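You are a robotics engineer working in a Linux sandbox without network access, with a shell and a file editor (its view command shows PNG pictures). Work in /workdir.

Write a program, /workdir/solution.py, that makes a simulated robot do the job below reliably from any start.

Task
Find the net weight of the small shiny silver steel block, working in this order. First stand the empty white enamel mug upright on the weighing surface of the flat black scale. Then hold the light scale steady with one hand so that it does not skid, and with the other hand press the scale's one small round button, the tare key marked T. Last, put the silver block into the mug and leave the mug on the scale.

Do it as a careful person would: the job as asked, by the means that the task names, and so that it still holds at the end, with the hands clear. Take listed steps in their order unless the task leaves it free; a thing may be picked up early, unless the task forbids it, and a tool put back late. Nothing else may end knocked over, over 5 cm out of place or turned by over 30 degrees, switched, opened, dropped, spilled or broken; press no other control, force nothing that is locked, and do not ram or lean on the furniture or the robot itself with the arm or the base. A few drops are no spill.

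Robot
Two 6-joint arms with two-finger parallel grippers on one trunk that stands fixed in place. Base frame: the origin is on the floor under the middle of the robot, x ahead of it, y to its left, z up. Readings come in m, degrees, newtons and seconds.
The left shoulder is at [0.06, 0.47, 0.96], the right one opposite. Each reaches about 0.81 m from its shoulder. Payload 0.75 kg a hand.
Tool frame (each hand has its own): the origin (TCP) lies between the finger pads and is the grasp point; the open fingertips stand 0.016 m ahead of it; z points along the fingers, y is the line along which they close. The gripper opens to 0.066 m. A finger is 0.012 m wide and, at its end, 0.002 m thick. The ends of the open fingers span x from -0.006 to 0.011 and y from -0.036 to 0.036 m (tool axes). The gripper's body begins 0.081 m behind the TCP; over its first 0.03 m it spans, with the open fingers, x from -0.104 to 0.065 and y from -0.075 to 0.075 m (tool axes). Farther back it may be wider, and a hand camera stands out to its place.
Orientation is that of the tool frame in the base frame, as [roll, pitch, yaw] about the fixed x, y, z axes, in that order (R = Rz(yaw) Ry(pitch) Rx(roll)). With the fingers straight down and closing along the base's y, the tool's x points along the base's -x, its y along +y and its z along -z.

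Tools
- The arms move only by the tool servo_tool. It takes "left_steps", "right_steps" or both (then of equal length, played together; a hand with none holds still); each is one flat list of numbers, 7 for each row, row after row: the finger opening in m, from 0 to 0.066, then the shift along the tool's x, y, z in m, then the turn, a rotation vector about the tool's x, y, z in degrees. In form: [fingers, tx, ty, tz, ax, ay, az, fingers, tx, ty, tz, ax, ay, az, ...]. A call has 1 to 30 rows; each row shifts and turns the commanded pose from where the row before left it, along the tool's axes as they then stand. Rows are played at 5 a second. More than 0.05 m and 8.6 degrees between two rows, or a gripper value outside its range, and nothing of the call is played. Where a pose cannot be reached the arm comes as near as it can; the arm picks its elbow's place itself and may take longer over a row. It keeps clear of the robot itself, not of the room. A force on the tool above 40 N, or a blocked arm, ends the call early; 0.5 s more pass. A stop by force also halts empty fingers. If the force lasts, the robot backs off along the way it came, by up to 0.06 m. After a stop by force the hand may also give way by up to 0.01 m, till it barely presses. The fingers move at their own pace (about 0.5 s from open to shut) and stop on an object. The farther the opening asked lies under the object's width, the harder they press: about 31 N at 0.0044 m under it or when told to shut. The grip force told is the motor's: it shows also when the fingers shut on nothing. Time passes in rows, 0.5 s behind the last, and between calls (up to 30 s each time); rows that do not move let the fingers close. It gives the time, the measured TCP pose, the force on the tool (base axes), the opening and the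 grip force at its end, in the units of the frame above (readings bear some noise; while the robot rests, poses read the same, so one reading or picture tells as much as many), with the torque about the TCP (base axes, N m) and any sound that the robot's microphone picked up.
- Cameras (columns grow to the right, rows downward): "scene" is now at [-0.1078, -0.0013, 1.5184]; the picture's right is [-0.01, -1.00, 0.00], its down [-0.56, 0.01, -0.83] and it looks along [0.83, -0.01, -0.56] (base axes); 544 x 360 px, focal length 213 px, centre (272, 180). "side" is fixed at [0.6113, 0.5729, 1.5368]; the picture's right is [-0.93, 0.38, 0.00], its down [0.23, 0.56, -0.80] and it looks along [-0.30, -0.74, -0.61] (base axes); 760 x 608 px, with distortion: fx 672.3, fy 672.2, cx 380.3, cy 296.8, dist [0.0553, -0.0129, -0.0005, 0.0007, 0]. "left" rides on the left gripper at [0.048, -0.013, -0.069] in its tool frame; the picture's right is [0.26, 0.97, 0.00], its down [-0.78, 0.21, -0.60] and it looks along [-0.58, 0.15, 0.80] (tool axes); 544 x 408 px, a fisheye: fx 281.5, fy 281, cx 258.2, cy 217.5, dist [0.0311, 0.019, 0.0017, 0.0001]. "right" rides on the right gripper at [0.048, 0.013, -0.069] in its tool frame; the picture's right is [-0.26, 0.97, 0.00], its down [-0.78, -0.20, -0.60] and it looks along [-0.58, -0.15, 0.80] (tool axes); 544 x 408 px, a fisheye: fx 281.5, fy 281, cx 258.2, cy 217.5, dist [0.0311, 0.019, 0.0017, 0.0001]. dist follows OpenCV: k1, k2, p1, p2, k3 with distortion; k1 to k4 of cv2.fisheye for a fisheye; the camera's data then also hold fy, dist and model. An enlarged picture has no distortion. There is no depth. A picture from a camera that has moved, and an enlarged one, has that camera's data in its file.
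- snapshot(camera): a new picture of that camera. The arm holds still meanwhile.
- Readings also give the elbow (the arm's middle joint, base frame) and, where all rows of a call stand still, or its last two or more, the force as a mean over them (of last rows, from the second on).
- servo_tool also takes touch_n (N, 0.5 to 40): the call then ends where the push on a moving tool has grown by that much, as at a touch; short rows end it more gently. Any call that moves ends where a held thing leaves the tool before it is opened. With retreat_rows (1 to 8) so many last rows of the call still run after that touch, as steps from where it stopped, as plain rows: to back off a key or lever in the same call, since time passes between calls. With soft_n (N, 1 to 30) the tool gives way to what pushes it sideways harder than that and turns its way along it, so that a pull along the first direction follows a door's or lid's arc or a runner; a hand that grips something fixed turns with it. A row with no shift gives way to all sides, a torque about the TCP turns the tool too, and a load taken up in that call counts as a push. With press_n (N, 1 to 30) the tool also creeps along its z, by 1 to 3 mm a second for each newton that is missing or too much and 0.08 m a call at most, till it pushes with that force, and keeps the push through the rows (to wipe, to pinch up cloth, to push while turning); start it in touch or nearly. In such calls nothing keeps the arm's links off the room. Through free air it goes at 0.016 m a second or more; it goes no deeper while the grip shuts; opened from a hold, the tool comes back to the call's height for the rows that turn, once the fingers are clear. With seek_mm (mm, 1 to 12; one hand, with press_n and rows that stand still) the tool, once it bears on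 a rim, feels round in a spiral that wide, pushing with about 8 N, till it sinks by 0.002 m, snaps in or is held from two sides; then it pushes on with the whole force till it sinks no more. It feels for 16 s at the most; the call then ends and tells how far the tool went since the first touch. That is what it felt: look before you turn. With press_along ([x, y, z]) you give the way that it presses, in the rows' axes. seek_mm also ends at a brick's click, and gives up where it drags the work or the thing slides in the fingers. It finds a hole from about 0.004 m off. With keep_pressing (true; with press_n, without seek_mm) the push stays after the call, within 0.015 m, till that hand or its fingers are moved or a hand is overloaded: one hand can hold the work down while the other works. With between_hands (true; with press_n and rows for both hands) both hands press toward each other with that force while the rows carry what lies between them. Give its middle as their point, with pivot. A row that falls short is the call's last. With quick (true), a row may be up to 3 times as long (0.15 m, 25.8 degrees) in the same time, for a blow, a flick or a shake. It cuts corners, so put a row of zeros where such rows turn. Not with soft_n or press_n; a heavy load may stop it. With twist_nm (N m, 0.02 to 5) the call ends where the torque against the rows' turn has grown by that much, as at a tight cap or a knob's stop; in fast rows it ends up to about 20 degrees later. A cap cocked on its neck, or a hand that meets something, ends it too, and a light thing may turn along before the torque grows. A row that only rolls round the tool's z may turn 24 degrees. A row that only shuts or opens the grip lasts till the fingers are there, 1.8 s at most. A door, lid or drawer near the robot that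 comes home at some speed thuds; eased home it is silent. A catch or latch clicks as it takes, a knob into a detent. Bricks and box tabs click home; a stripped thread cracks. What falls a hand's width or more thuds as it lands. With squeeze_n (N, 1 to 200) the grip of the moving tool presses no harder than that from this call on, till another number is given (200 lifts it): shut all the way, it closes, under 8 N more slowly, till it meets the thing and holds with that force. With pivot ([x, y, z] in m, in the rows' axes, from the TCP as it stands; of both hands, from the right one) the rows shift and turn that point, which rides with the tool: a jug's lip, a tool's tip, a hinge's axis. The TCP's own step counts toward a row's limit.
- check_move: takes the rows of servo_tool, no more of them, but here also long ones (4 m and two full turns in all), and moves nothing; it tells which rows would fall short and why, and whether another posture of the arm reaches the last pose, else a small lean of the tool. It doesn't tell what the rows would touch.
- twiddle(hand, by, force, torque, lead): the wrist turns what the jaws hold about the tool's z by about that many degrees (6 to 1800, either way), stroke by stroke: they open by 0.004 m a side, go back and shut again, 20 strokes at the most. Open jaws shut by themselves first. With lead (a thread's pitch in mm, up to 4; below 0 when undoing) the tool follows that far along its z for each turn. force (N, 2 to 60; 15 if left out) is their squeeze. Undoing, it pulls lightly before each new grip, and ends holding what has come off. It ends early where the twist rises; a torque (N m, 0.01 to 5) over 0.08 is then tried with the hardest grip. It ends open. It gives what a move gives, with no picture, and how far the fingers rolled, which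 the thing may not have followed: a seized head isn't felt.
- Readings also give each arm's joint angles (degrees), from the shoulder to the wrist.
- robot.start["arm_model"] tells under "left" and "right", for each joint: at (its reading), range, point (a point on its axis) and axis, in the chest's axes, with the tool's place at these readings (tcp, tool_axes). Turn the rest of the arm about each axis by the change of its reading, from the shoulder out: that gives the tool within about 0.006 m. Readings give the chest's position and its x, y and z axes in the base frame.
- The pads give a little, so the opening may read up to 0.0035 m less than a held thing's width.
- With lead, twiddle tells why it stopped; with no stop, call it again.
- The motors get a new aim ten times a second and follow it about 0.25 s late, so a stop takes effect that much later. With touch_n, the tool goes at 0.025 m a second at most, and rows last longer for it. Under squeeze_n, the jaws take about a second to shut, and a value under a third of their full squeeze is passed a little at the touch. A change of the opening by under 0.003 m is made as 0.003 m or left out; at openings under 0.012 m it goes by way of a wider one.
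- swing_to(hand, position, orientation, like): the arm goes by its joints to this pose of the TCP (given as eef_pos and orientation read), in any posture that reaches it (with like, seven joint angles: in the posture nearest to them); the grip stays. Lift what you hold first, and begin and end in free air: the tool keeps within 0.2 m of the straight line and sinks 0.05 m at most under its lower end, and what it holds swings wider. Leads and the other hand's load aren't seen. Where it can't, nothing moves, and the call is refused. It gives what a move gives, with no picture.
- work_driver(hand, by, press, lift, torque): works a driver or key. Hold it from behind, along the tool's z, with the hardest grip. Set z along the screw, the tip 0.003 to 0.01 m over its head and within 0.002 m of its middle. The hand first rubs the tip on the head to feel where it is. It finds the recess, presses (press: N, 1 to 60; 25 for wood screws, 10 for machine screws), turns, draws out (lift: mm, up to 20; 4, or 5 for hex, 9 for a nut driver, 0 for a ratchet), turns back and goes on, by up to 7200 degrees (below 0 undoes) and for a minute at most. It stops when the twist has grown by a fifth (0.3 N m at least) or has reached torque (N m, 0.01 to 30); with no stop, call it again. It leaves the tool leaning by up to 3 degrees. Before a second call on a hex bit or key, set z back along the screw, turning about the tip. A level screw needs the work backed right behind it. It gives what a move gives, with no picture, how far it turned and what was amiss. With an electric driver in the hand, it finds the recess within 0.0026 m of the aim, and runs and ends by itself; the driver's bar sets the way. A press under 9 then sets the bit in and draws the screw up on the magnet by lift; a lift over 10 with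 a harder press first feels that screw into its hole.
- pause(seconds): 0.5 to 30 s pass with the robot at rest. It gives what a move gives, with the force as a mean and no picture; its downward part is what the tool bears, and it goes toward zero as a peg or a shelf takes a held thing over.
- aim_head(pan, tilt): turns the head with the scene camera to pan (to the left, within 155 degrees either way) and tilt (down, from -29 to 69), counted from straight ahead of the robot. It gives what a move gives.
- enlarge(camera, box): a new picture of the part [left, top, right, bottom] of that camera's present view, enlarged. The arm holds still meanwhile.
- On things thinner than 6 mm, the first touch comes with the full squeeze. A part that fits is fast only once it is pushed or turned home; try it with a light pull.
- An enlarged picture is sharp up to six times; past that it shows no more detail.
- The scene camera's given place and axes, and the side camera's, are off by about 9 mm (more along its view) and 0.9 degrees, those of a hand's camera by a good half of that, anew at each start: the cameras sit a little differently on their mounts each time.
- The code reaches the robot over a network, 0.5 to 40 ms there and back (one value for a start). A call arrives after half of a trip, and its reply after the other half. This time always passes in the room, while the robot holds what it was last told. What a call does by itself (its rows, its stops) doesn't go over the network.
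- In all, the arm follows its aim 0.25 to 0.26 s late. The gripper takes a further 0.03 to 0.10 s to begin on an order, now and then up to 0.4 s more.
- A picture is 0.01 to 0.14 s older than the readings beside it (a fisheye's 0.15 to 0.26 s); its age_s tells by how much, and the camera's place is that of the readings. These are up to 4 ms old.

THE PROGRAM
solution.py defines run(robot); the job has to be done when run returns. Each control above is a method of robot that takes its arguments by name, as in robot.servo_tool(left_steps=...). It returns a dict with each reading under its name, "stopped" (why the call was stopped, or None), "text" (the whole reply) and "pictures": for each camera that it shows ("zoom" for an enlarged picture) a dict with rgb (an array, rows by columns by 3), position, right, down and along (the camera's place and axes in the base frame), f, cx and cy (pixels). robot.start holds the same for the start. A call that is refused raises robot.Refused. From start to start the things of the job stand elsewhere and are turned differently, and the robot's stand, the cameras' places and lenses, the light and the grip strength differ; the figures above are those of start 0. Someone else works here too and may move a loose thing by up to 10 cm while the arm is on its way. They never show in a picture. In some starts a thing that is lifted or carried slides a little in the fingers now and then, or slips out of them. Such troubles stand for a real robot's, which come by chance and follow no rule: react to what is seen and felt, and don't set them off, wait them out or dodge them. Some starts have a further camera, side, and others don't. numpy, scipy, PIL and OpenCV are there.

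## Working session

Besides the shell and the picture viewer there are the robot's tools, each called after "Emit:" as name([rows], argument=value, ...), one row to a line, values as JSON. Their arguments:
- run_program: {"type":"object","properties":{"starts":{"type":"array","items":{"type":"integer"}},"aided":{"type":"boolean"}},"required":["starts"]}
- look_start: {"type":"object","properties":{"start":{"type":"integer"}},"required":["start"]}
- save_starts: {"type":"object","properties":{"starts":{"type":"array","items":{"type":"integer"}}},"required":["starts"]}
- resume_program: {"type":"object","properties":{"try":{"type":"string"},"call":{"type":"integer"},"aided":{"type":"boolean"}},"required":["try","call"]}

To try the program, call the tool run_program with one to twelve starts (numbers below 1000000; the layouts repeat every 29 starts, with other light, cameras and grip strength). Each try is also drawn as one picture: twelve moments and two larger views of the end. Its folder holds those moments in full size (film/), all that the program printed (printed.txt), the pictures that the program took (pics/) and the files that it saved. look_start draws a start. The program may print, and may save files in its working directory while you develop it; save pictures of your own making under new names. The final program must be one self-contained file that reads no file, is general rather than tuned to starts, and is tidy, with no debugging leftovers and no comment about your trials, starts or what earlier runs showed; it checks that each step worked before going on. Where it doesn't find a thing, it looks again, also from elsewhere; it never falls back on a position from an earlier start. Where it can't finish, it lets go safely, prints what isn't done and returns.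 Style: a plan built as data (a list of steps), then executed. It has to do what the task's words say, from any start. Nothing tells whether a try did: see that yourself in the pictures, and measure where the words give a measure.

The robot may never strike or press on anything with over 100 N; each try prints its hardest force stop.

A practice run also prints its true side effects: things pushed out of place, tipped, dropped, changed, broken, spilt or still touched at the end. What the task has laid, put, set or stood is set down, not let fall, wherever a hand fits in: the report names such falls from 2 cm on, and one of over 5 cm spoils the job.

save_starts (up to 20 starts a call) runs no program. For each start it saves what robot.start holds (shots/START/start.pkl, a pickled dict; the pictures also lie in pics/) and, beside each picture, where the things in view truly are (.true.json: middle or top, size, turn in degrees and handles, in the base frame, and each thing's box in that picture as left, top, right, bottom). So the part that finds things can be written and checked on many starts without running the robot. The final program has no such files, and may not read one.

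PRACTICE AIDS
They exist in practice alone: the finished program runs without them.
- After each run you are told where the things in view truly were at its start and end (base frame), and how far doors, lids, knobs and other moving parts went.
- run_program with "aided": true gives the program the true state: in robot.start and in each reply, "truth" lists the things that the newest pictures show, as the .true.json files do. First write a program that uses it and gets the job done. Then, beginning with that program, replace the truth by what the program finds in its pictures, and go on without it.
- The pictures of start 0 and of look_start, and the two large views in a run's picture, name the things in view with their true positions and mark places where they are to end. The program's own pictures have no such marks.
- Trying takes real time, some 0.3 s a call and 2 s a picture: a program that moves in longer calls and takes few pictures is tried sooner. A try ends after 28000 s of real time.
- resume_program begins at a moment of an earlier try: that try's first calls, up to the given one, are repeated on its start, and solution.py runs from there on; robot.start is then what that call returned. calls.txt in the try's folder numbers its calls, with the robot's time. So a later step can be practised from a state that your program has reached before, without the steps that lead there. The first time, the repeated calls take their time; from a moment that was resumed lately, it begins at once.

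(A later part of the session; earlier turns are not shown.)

```bash
cd /workdir && sed -n 1,560p solution.py
```

```text
"""Weighs a steel block in a mug: mug onto the scale, hold the scale and tare it, block into the mug.

The head camera finds the things roughly; the hand that is about to touch one measures it again with
its own camera. Hand poses are chosen by search against a model of the arms and of the bench.
Lengths are in metres and angles in radians, in the base frame unless said otherwise.
"""
from collections import Counter, namedtuple
from copy import copy
from itertools import chain, dropwhile, product

import cv2
import numpy as np
from scipy.ndimage import distance_transform_edt, gaussian_filter1d, map_coordinates
from scipy.spatial import cKDTree
from scipy.spatial.transform import Rotation

UP = np.array([0.0, 0.0, 1.0])
DEG = np.pi / 180
CORNERS = np.array([[1, 1, 0], [-1, 1, 0], [-1, -1, 0], [1, -1, 0]])
BENCH_Z = 0.90
WORK_MIDDLE = np.array([0.48, 0.05, BENCH_Z])
WORK_SPAN = (0.26, 0.42)

# A thing's own frame lies in the middle of its top; the mug's x points along its handle.
SCALE_SIZE = np.array([0.17, 0.22, 0.018])
SCALE_PAN = np.array([0.0, 0.018, 0.0])
SCALE_KEY = np.array([0.055, -0.086, 0.003])
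SCALE_MARGIN = np.array([-0.056, -0.084, 0.0])
SCALE_DISPLAY = np.array([0.0, -0.086, 0.0003])
MUG_OUTER, MUG_INNER, MUG_HEIGHT, MUG_DEPTH = 0.043, 0.039, 0.08, 0.0765
BLOCK_SIZES = ((0.04, 0.03, 0.015), (0.04, 0.015, 0.03), (0.03, 0.015, 0.04))


class Setback(Exception):
    """A step did not go as intended and has to be tried anew."""


# ---------------------------------------------------------------------------------------- geometry

def turn(vector):
    return Rotation.from_rotvec(vector).as_matrix()


def turn_of(matrix):
    return Rotation.from_matrix(matrix).as_rotvec()


def unit(v):
    return v / (np.linalg.norm(v, axis=-1, keepdims=True) + 1e-12)


def ray(angle):
    return np.stack([np.cos(angle), np.sin(angle), np.zeros_like(angle)], axis=-1)


def bearing(v):
    return np.arctan2(v[..., 1], v[..., 0])


def angle_between(a, b):
    return np.arccos(np.clip((a * b).sum(axis=-1), -1, 1))


def apart(a, b):
    """The distance between points as seen from above."""
    return np.linalg.norm((a - b)[..., :2], axis=-1)


class Pose:
    """A place and three axes, or a stack of them."""

    def __init__(self, p=(0, 0, 0), R=np.eye(3)):
        self.p, self.R = np.array(p, float), np.array(R, float)

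    def __call__(self, points):
        moved = np.asarray(points) @ np.swapaxes(self.R, -1, -2)
        return moved + (self.p[:, None] if self.p.ndim == 2 and moved.ndim == 3 else self.p)

    def __mul__(self, other):
        return Pose(self(other.p), self.R @ other.R)

    def __getitem__(self, index):
        return Pose(self.p[index], self.R[index])

    def inverse(self):
        return Pose(-self.R.T @ self.p, self.R.T)

    def shifted(self, by):
        return Pose(self.p + by, self.R)

    def nudged(self, x):
        return Pose(self.p + x[:3], turn(x[3:]) @ self.R)

    @property
    def yaw(self):
        return bearing(self.R[..., 0])

    @property
    def leans(self):
        return angle_between(self.R[:, 2], UP) > 8 * DEG


def level(p, yaw):
    return Pose(p, turn(UP * yaw))


def anchored(R, anchor, target):
    """The pose with axes R whose own point anchor lies at target."""
    return Pose(target - (R @ np.asarray(anchor)[..., None])[..., 0], R)


def combinations(*axes):
    """Every combination of the axes' values, as one flat array for each axis."""
    return [grid.ravel() for grid in np.meshgrid(*axes, indexing="ij")]


def lattice(*axes):
    return np.stack(np.meshgrid(*axes, indexing="ij"), axis=-1)


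def box_points(low, high, counts=(2, 2, 2)):
    return lattice(*map(np.linspace, np.broadcast_to(low, 3), high, counts)).reshape(-1, 3)


def box_distance(local, middle, half):
    q = np.abs(local - middle) - half
    return np.linalg.norm(np.maximum(q, 0), axis=-1) + np.minimum(q.max(axis=-1), 0)


# ------------------------------------------------------------------------------------------ vision

# An outline of a model: a step (sign 1: higher outside, -1: higher inside) or a ridge (sign 0) of at
# least the given contrast in one of a view's maps.
Edge = namedtuple("Edge", "channel sign contrast points outward along")
# A kind of thing is sought at these yaws and in these steps; that share of its visible outline has to fit, and it
# may stand askew by about that tilt.
Kind = namedtuple("Kind", "size edges yaws step share tilt")
Fit = namedtuple("Fit", "pose share count covariance")


def rounded_box(length, width, radius, step, middle=(0, 0, 0)):
    """Points on a level rounded rectangle, with their outward and running directions."""
    points, outward = [], []
    corners = CORNERS * [length / 2 - radius, width / 2 - radius, 0]
    for i, corner in enumerate(corners):
        side = corners[(i + 1) % 4] - corner
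        on_arc, on_side = int(radius * np.pi / 2 / step), int(np.linalg.norm(side) / step)
        places = [(i + (k + 0.5) / on_arc, 0) for k in range(on_arc)]
        places += [(i + 1, (k + 1) / (on_side + 1)) for k in range(on_side)]
        for quarters, part in places:
            outward.append(ray(quarters * np.pi / 2))
            points.append(corner + part * side + radius * outward[-1])
    return np.array(points) + middle, np.array(outward), np.cross(UP, outward)


def block_kind(size, channel, sign):
    outline = Edge(channel, sign, 0.03, *rounded_box(size[0] - 0.0006, size[1] - 0.0006, 0, 0.003))
    return Kind(np.array(size), [outline], np.arange(0, 180, 10) * DEG, 0.0015, 0.65, 0.002)


SCALE = Kind(SCALE_SIZE,
             [Edge("warm", 1, 0.03, *rounded_box(0.168, 0.218, 0.02, 0.004, (0, 0, -0.0015))),
              Edge("light", -1, 0.03, *rounded_box(0.0602, 0.0242, 0, 0.003, SCALE_DISPLAY))],
             np.arange(0, 180, 4) * DEG, 0.004, 0.6, 0.002)
MUG = Kind(np.array([2 * MUG_OUTER, 2 * MUG_OUTER, MUG_HEIGHT]),
           [Edge("blue", 0, 0.016, *rounded_box(0.086, 0.086, MUG_OUTER, 0.003))], np.zeros(1), 0.002, 0.82, 0.03)
DULL_BLOCKS = [block_kind(size, "dull", 1) for size in BLOCK_SIZES]
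BRIGHT_BLOCKS = [block_kind(size, "light", -1) for size in BLOCK_SIZES]


def camera_of(picture):
    return Pose(picture["position"], np.column_stack([picture[axis] for axis in ("right", "down", "along")]))


class View:
    """A picture as maps that bring out the things: tops that mirror the ceiling are less warm than wood."""

    def __init__(self, picture, camera):
        self.lens, self.camera = picture, camera
        rgb = cv2.GaussianBlur(picture["rgb"].astype(np.float32), (0, 0), 0.8) + 8
        red, green, blue = np.moveaxis(rgb, -1, 0)
        warm, light = np.log(red / blue), rgb.mean(axis=2) / 255
        self.maps = {"warm": warm, "light": light, "dull": warm - 0.2 * light, "red": np.log(red / green),
                     "blue": np.log(2 * blue / (red + green)), "clear": np.ones_like(red)}

    def copy(self):
        twin = copy(self)
        twin.maps = {**self.maps, "clear": self.maps["clear"].copy()}
        return twin

    def in_frame(self, frame):
        """The same view, for points that are given in this frame."""
        twin = copy(self)
        twin.camera = frame.inverse() * self.camera
        return twin

    def project(self, points):
        x, y, z = np.moveaxis((np.asarray(points) - self.camera.p) @ self.camera.R, -1, 0)
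        lens = self.lens
        if lens.get("model") == "fisheye":
            r = np.hypot(x, y) + 1e-12
            angle = np.arctan2(r, z)
            gain = angle * np.polyval([*lens["dist"][3::-1], 1.0], angle ** 2) / r
        else:
            gain = 1 / np.maximum(z, 1e-3)
        return np.stack([lens["cx"] + lens["f"] * x * gain, lens["cy"] + lens.get("fy", lens["f"]) * y * gain], axis=-1)

    def sample(self, channel, pixels):
        """A map's values at a two-dimensional array of pixels; NaN where the view is hidden."""
        u, v = np.moveaxis(np.clip(pixels - 0.5, -1e4, 1e4).astype(np.float32), -1, 0)
        values, clear = (cv2.remap(self.maps[name], u, v, cv2.INTER_LINEAR) for name in (channel, "clear"))
        return np.where(clear > 0.99, values, np.nan)

    def at(self, channel, points):
        return self.sample(channel, self.project(points))

    def hide(self, points):
        """Leaves out the part of the picture that the hull of these points covers."""
        hull = cv2.convexHull(np.clip(self.project(points), -1e4, 1e4).astype(np.int32))
        cv2.fillConvexPoly(self.maps["clear"], hull, 0)
        cv2.polylines(self.maps["clear"], [hull], True, 0, 5)


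def agreement(edge, inner, on, outer):
    """How well samples across an edge agree with it, from 0 to 1; hidden ones count a little."""
    contrast = edge.sign * (outer - inner) if edge.sign else on - (inner + outer) / 2
    return np.nan_to_num(np.clip(contrast / (4 * edge.contrast), 0, 1), nan=0.25)


def likely_poses(view, kind, middle, span, yaws, allowed=None):
    """The level poses at allowed places around middle at which the kind's outline matches the picture best."""
    edge, step = kind.edges[0], kind.step
    pad = int(np.linalg.norm(edge.points, axis=1).max() / step) + 4
    rows, columns = (int(s / step) for s in span)
    ground = middle + step * lattice(np.arange(-rows - pad, rows + pad + 1),
                                     np.arange(-columns - pad, columns + pad + 1), [0])[:, :, 0]
    plan = view.at(edge.channel, ground + UP * edge.points[0, 2])

    def window(offset):
        i, j = np.round(offset[:2] / step).astype(int) + pad
        return plan[i:i + 2 * rows + 1, j:j + 2 * columns + 1]

    every = slice(None, None, len(edge.points) // 50 + 1)
    scores = np.array([
        sum(agreement(edge, *(window(point + k * step * out) for k in (-2, 0, 2)))
            for point, out in zip(edge.points[every] @ R.T, edge.outward[every] @ R.T))
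        for R in (turn(UP * yaw) for yaw in yaws)])
    places = ground[pad:-pad, pad:-pad]
    if allowed:
        scores *= allowed(places)
    for _ in range(3):
        k, i, j = np.unravel_index(scores.argmax(), scores.shape)
        if scores[k, i, j] > 0:
            yield level(places[i, j], yaws[k])
        scores[:, max(i - 6, 0):i + 7, max(j - 6, 0):j + 7] = 0


def trace(view, edge, pose, reach):
    """Seeks the edge up to reach pixels to either side of where the pose puts it."""
    pixels = view.project(pose(edge.points))
    run = unit(view.project(pose(edge.points + 1e-4 * edge.along)) - pixels)
    normal = run[:, ::-1] * [1, -1]
    out = view.project(pose(edge.points + 1e-4 * edge.outward)) - pixels
    normal *= np.sign((out * normal).sum(axis=1))[:, None]
    steps = np.arange(-reach - 3, reach + 3.1, 0.5)
    across = pixels[:, None] + steps[:, None] * normal[:, None]
    profile = np.mean([view.sample(edge.channel, across + k * run[:, None]) for k in (-1.5, 0, 1.5)], axis=0)
    if edge.sign:
        response = 2 * edge.sign * gaussian_filter1d(profile, 1.5, axis=1, order=1, truncate=3)
    else:
        response = gaussian_filter1d(profile, 3, axis=1, truncate=2)
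        response -= gaussian_filter1d(profile, 8, axis=1, truncate=1.5)
    visible = np.isfinite(response[:, len(steps) // 2])
    response = np.nan_to_num(response)
    rated = response * (np.abs(steps) <= reach) / (1 + (steps / reach) ** 2)
    best = np.clip(rated.argmax(axis=1), 1, len(steps) - 2)
    a, b, c = (response[np.arange(len(pixels)), best + k] for k in (-1, 0, 1))
    offset = steps[best] + 0.25 * np.clip((c - a) / np.maximum(2 * b - a - c, 1e-9), -1, 1)
    return pixels + offset[:, None] * normal, normal, visible & (b > edge.contrast), visible


def fit(view, edges, pose, spread, reaches=(12, 8, 5, 3, 3)):
    """Moves a model onto its edges in the picture; spread tells how unsure its six freedoms are."""
    x, spread = np.zeros(6), np.array(spread, float)
    points = np.vstack([edge.points for edge in edges])
    for reach in reaches:
        traces = [trace(view, edge, pose.nudged(x), reach) for edge in edges]
        target, normal, found, visible = map(np.concatenate, zip(*traces))

        def miss(x):
            return ((view.project(pose.nudged(x)(points)) - target) * normal).sum(axis=1)

        for _ in range(4):
            r = miss(x)
            J = np.column_stack([(miss(x + 1e-5 * d) - r) / 1e-5 for d in np.eye(6)])
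            weight = found / (1 + (r / (0.3 * reach)) ** 2) ** 2
            H = J.T @ (J * weight[:, None]) + np.diag(spread ** -2)
            x -= np.linalg.solve(H, J.T @ (weight * r) + x / spread ** 2)
    count = (found & (np.abs(miss(x)) < 1.5)).sum()
    return Fit(pose.nudged(x), count / max(visible.sum(), 1), count, np.linalg.inv(H))


def best_fit(view, kind, poses, spread):
    """The best fit from these poses, with or without the kind's inner edge, if enough shows to fix its place."""
    fits = []
    for pose, last in product(poses, range(len(kind.edges))):
        pixels = np.ptp(view.project(pose(np.eye(3) * (2 * kind.step + 0.1 * spread[3]))), axis=0).max()
        found = fit(view, kind.edges[:last + 1], pose, spread, np.geomspace(np.clip(pixels, 4, 24), 3, 5).round())
        doubt = np.sqrt(np.trace(found.covariance[:2, :2]))
        if found.share > kind.share and found.count >= 20 and doubt < 0.003 + 0.015 * kind.size.max():
            fits.append(found)
    return max(fits, key=lambda f: f.share * f.count, default=None)


def locate(view, kind, middle, span, rise=0.002, lean=0.0, allowed=None):
    """Seeks a thing, turned any way, whose top lies around middle; rise and lean are the doubts about the camera."""
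    poses, tilt = likely_poses(view, kind, middle, span, kind.yaws, allowed), kind.tilt + lean
    return best_fit(view, kind, poses, [0.02, 0.02, rise, tilt, tilt, 0.1])


def relocate(view, kind, known, rise, lean):
    """Seeks a thing near its known pose."""
    yaws, tilt = kind.yaws[:3] - kind.yaws[:3].mean(), kind.tilt + lean
    offsets = [Pose(), *likely_poses(view.in_frame(known), kind, np.zeros(3), (0.035, 0.035), yaws)]
    return best_fit(view, kind, [known * offset for offset in offsets], [0.02, 0.02, rise, tilt, tilt, 0.02 + tilt])


def leaning_mugs(near, bench_z):
    """Poses around a place in which the mug has one side of its foot on something low, as it may after a slip."""
    shifts = sorted(box_points([-0.1, -0.1, 0], [0.1, 0.1, 0], (5, 5, 1)), key=np.linalg.norm)
    for shift, axis in product(shifts, ray(np.arange(0, 360, 45) * DEG)):
        yield Pose(shift + [*near[:2], bench_z + MUG_HEIGHT + 0.008], turn(17 * DEG * axis))


def display_evidence(view, scale):
    """How much the picture speaks for the display lying where this pose puts it; a dark spot speaks against it."""
    edge = SCALE.edges[1]
    dark = np.mean(view.at("light", scale(edge.points - 0.003 * edge.outward)[None]) < 0.28)
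    found = fit(view, [edge], scale, [0.002, 0.002, 1e-4, 1e-3, 1e-3, 0.01], (6, 3))
    return (1 - dark) * (found.count / len(edge.points)) ** 2 - 0.5 * dark


FONT = """
.+###+. .+##+.. .+###+. .+###+. ...+#+. +####+. .+###+. +#####+ .+###+. .+###+. ....... .+#++#+
+##+##+ +###+.. +#++##+ +#++##+ ..+###. +#+++.. +##++#+ .+++##+ +#+.+#+ +#++##+ ....... +#+.+#+
+#+.+#+ ++##+.. ++..+#+ ++..+#+ ..####. +#+.... +#+..+. ....#+. +#+.+#+ +#..+#+ ....... +#..+#+
+#+.+#+ ..+#+.. ...+##. ..++#+. .+#+##. +####+. +#+##+. ...+#+. .+###+. +#+.+#+ ....... +#..+#+
+#+.+#+ ..+#+.. ..+##+. ..+##+. +#++##. +#++##+ +##+##+ ..+#+.. .####+. +#####+ .+++++. +#+.+#+
+#+.+#+ ..+#+.. .+##+.. ...+##+ ##++##+ ....+#+ +#+..#+ ..+#+.. +#..+#+ .++++#+ .+###+. .##+##+
+#+.+#+ ..+#+.. +##.... ++..+#+ +#####+ ++..+#+ +#+.+#+ ..##... +#..+#+ .+..+#+ ....... ..+++#+
.#####. ++###++ +##++++ +##+##+ ...+##. +##+##. +##+##+ .+#+... +##+##+ +##+##. ....... .++.+#.
.++#+.. +#####+ +#####+ .+###+. ....++. .+##+.. .+###+. .+#+... .+###+. .+##+.. ....... .+###+.
"""
FONT_DOTS = np.array([[".+#".index(dot) for dot in word] for word in FONT.split()]).reshape(9, 12, 7)
GLYPHS = dict(zip("0123456789-g", FONT_DOTS.swapaxes(0, 1)))


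def standardised(cells):
    flat = cells.reshape(len(cells), -1)
    return unit(flat - flat.mean(axis=1, keepdims=True))


def read_display(view, scale):
    """The grams on the display, by the centred line of glyphs that fits it best; None if none fits well."""
    frame = fit(view, SCALE.edges[1:], scale, [0.003, 0.003, 0.001, 0.005, 0.005, 0.02], (8, 5, 3))
    rows, columns = lattice(np.linspace(0.34, -0.34, 18), np.linspace(-0.465, 0.465, 14)).T.swapaxes(1, 2)
    shifts = box_points([-0.001, -0.001, 0], [0.001, 0.001, 0], (5, 5, 1))[:, None, None]
    lines = []
    for form in ("0 g", "00 g", "000 g", "0000 g", "-0 g", "-00 g", "-000 g"):
        widths = np.array([{"0": 0.556, "-": 0.333, " ": 0.278, "g": 0.611}[sign] for sign in form])
        size, text, matches = min(0.0216, 0.0518 / widths.sum()), "", []
        for sign, width, middle in zip(form, widths, np.cumsum(widths) - widths / 2 - widths.sum() / 2):
            if sign != " ":
                cell = size * np.dstack([middle + width * columns, rows + (-0.085 if sign == "g" else 0.097), 0 * rows])
                ink = -view.at("light", frame.pose(SCALE_DISPLAY + cell + shifts).reshape(len(shifts), -1, 3))
                names = "0123456789" if sign == "0" else sign
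                dots, glyphs = ink.reshape(-1, 9, 2, 7, 2).mean(axis=(2, 4)), np.array([GLYPHS[n] for n in names])
                match = np.nan_to_num(standardised(dots) @ standardised(glyphs).T).max(axis=0)
                text += names[match.argmax()]
                matches.append(match.max())
        lines.append((min(matches), text))
    match, text = max(lines)
    return int(text[:-1]) if match > 0.65 else None


def mark_bench(view):
    """Adds two maps to a view from above: the bare top and the bulky things on it. What was hidden counts as bare."""
    maps = view.maps
    ground = WORK_MIDDLE + lattice(np.arange(-0.12, 0.15, 0.01), np.arange(-0.35, 0.35, 0.01), [0])[:, :, 0]
    warm, red, light = (np.nanmedian(view.at(name, ground)) for name in ("warm", "red", "light"))
    wood = (maps["warm"] > 0.55 * warm) & (np.abs(maps["red"] - red / warm * maps["warm"]) < 0.12)
    wood &= maps["light"] > 0.4 * light
    outlines = cv2.findContours(wood.astype(np.uint8), cv2.RETR_EXTERNAL, cv2.CHAIN_APPROX_SIMPLE)[0]
    outline = max(outlines, key=cv2.contourArea)
    top = cv2.erode(cv2.fillConvexPoly(np.zeros(wood.shape, np.uint8), cv2.convexHull(outline), 1), np.ones((7, 7)))
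    bare = wood | ((top > 0) & (maps["clear"] == 0))
    foreign = cv2.morphologyEx(top * ~bare, cv2.MORPH_OPEN, np.ones((5, 5)))
    _, labels, stats, _ = cv2.connectedComponentsWithStats(foreign)
    small = view.project(WORK_MIDDLE + box_points(0, [0.06, 0.06, 0.02]))
    small_area = cv2.contourArea(cv2.convexHull(small.astype(np.float32)))
    maps["bare"], maps["clear"] = bare.astype(np.float32), np.ones_like(maps["clear"])
    maps["bulky"] = (foreign * (stats[labels, cv2.CC_STAT_AREA] > small_area)).astype(np.float32)


def with_handle(view, rim, known):
    """The mug's pose, turned to where the handle shows whiter than both its sides; in doubt, as it is known."""
    poses = [rim * level((0, 0, 0), yaw) for yaw in np.arange(0, 360, 3) * DEG]
    arch = np.column_stack([[0.052, 0.058, 0.064, 0.069, 0.072], np.zeros(5), [-0.012, -0.012, -0.015, -0.021, -0.028]])

    def whiteness(aside):
        points = [pose(arch + [0, aside, 0]) for pose in poses]
        return view.at("light", points) - view.at("warm", points)

    contrast = np.minimum(*(whiteness(0.003 * side) - whiteness(0.011 * side) for side in (1, -1)))
    score = gaussian_filter1d(np.nan_to_num(np.clip(contrast, -0.05, 0.25)).mean(axis=1), 1, mode="wrap")
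    if known:
        score += 0.09 * np.exp(4 * (np.cos([pose.yaw - known.yaw for pose in poses]) - 1))
    return poses[score.argmax()]


def finger_edge(opening):
    """The silhouette of both fingers' ends for the hand's own camera, in the tool frame."""
    lines = []
    for s in (1, -1):
        front, back = [0.0085, s * (opening / 2 + 0.0014), 0.016], [-0.0014, s * opening / 2, 0.016]
        for start, along, outward, lengths in (
                (front, [0.198, s * 0.445, -1], [0, s, 0.4], np.linspace(0.002, 0.04, 20)),
                (back, [-0.379, s * 0.108, -1], [-1, -s, 0.3], np.linspace(0.002, 0.04, 20)),
                (back, [1, 0, 0], [0, 0, 1], np.linspace(0.002, 0.008, 5))):
            lines += [(start + d * np.array(along), outward, along) for d in lengths]
    return Edge("light", 1, 0.04, *np.swapaxes(lines, 0, 1))


def fit_mount(picture, mount, opening):
    """The camera's true place in the tool frame, from where it sees the fingers."""
    view, edge = View(picture, mount), finger_edge(opening)
    shifts = lattice(*[np.arange(-0.018, 0.0181, 0.0015)] * 3).reshape(-1, 1, 3)
    inner, outer = (view.at("light", (edge.points + k * edge.outward)[::2] + shifts) for k in (-0.001, 0.001))
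    best = shifts[agreement(edge, inner, None, outer).sum(axis=1).argmax(), 0]
    found = fit(view, [edge], Pose(best), [0.003] * 3 + [0.006] * 3, (8, 6, 4, 3))
    return found._replace(pose=found.pose.inverse() * mount)


# -------------------------------------------------------------------------------------------- arms

SHOULDERS = {"left": np.array([0.06, 0.47, 0.96]), "right": np.array([0.06, -0.47, 0.96])}
UPPER_ARM, FOREARM, HAND = 0.3059, 0.30, 0.20
EASY_REACH, FULL_REACH = 0.572, 0.600  # from the shoulder to the wrist
FULL_BEND = 123 * DEG
WIDE, FULL_SQUEEZE = 0.066, 200
TIP = np.array([0.0035, 0.0, 0.016])
TRAVEL_Z = 1.06
RIGHT_HAND = np.vstack([
    box_points((-0.019, -0.075, -0.102), (0.019, 0.075, -0.075), (2, 9, 2)),     # the fingers' rail
    box_points((0.044, 0.005, -0.094), (0.064, 0.025, -0.075)),                  # the camera
    box_points((-0.112, -0.025, -0.14), (-0.035, 0.025, -0.092), (4, 3, 2)),     # the bracket opposite it
    box_points((-0.035, -0.035, -0.23), (0.035, 0.035, -0.11), (3, 3, 4))])      # the wrist
HAND_BODIES = {"left": RIGHT_HAND * [1, -1, 1], "right": RIGHT_HAND}

# Angles run from the base's swing over shoulder, elbow, forearm twist and wrist bend to the tool's roll.
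Posture = namedtuple("Posture", "angles wrist elbow axes stretch")


def ramp(value, easy, limit):
    """A cost that is nil up to easy, one at the limit and endless past it."""
    part = (value - easy) / (limit - easy)
    return np.where(part > 1, np.inf, np.maximum(part, 0) ** 2)


def attitude(heading, pitch=0.0, bank=0.0):
    """Tool axes with the fingers down and the camera behind them, then leaned ahead and aside."""
    angles = np.stack(np.broadcast_arrays(heading, -pitch, bank), axis=-1)
    return Rotation.from_euler("ZYX", angles).as_matrix() * [-1, 1, -1]


def finger_points(opening, count=10):
    """Points on the edges of the two fingers, in the tool frame."""
    d = 0.07 * np.linspace(0, 1, count) ** 1.3
    front, back, thickness = 0.0085 + 0.198 * d, -0.0014 - 0.379 * d, 0.0014 + np.minimum(0.445 * d, 0.03)
    edges = [(front, 0), (back, 0.108 * d), (front, thickness), (back, thickness)]
    return np.array([np.vstack([np.column_stack(np.broadcast_arrays(x, s * (opening / 2 + y), TIP[2] - d))
                                for x, y in edges]) for s in (1, -1)])


def backed_off(pose, distance):
    """The pose that far back on the way in, which runs between the vertical and the fingers."""
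    return pose.shifted(distance * unit(UP - pose.R[..., 2]))


class Arm:
    """One arm. Its readings come from the motors, so poses are corrected by the joint offsets learnt from pictures."""

    def __init__(self, robot, side):
        self.robot, self.side, self.shoulder = robot, side, SHOULDERS[side]
        self.clicks = 0
        self.take(robot.start)
        self.aim, self.opening, self.squeeze = self.reading, self.width, FULL_SQUEEZE
        self.offsets, self.doubt = np.zeros(5), np.diag(np.array([0.7, 2.5, 2, 2, 3]) * DEG) ** 2
        picture = robot.start["pictures"][side]
        self.mount = Fit(self.reading.inverse() * camera_of(picture), 0, 0, None)
        self.calibrate(picture)
        self.home = Pose(self.shoulder + [0.19, 0, 0.2], attitude(0.0))

    def take(self, reply):
        angles = Rotation.from_euler("xyz", reply[self.side + "_orientation"], degrees=True)
        self.reading, self.width = Pose(reply[self.side + "_eef_pos"], angles.as_matrix()), reply[self.side + "_width"]
        self.clicks += "click" in reply["text"].partition("heard")[2]

    # The model; it takes one pose or a stack of them.

    def posture(self, pose):
        wrist = pose.p - HAND * pose.R[..., 2]
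        span = wrist - self.shoulder
        stretch = np.linalg.norm(span, axis=-1)
        fold = np.arccos(np.clip((stretch ** 2 - UPPER_ARM ** 2 - FOREARM ** 2) / (2 * UPPER_ARM * FOREARM), -1, 1))
        lean = angle_between(unit(span), UP) - np.arctan2(FOREARM * np.sin(fold), UPPER_ARM + FOREARM * np.cos(fold))
        forearm = Rotation.from_euler("ZY", np.stack([bearing(span), lean + fold], axis=-1)).as_matrix()
        hand = np.swapaxes(forearm, -1, -2) @ pose.R
        angles = [bearing(span), lean, fold, bearing(hand[..., 2]), angle_between(hand[..., 2], UP),
                  np.arctan2(hand[..., 2, 1], -hand[..., 2, 0])]
        hinge = unit(np.cross(forearm[..., 2], pose.R[..., 2]))
        axes = np.stack(np.broadcast_arrays(UP, forearm[..., 1], forearm[..., 2], hinge, pose.R[..., 2]), axis=-1)
        return Posture(np.stack(angles, axis=-1), wrist, wrist - FOREARM * forearm[..., 2], axes, stretch)

    def pose_at(self, angles):
        swing, lean, fold, *hand = angles
        upper, forearm = (Rotation.from_euler("ZY", [swing, pitch]).as_matrix() for pitch in (lean, lean + fold))
        R = forearm @ Rotation.from_euler("ZYZ", hand).as_matrix()
        return Pose(self.shoulder + UPPER_ARM * upper[:, 2] + FOREARM * forearm[:, 2] + HAND * R[:, 2], R)

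    @property
    def pose(self):
        return Pose(self.reading.p, turn(self.posture(self.reading).axes @ self.offsets) @ self.reading.R)

    @property
    def camera(self):
        return self.pose * self.mount.pose

    def command_for(self, pose):
        return Pose(pose.p, turn(-self.posture(pose).axes @ self.offsets) @ pose.R)

    def neutral(self, place):
        return attitude(bearing(place - self.shoulder))

    def deflection(self, pose):
        """The turn from the attitude in which the wrist is not twisted; paths are straight in it."""
        return turn_of(np.swapaxes(self.neutral(pose.p), -1, -2) @ pose.R)

    def within_reach(self, pose, reach=FULL_REACH):
        span = pose.p - HAND * pose.R[..., 2] - self.shoulder
        flat = span * [1, 1, 0]
        excess = np.linalg.norm(flat, axis=-1) - np.sqrt(np.maximum(reach ** 2 - span[..., 2] ** 2, 0.01))
        return pose.shifted(-unit(flat) * np.maximum(excess, 0)[..., None])

    def within_bend(self, pose):
        joints = self.posture(pose)
        R = turn(-joints.axes[..., 3] * np.maximum(joints.angles[..., 4:5] - FULL_BEND, 0)) @ pose.R
        return Pose(joints.wrist + HAND * R[..., 2], R)

    def outstretched(self, pose):
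```

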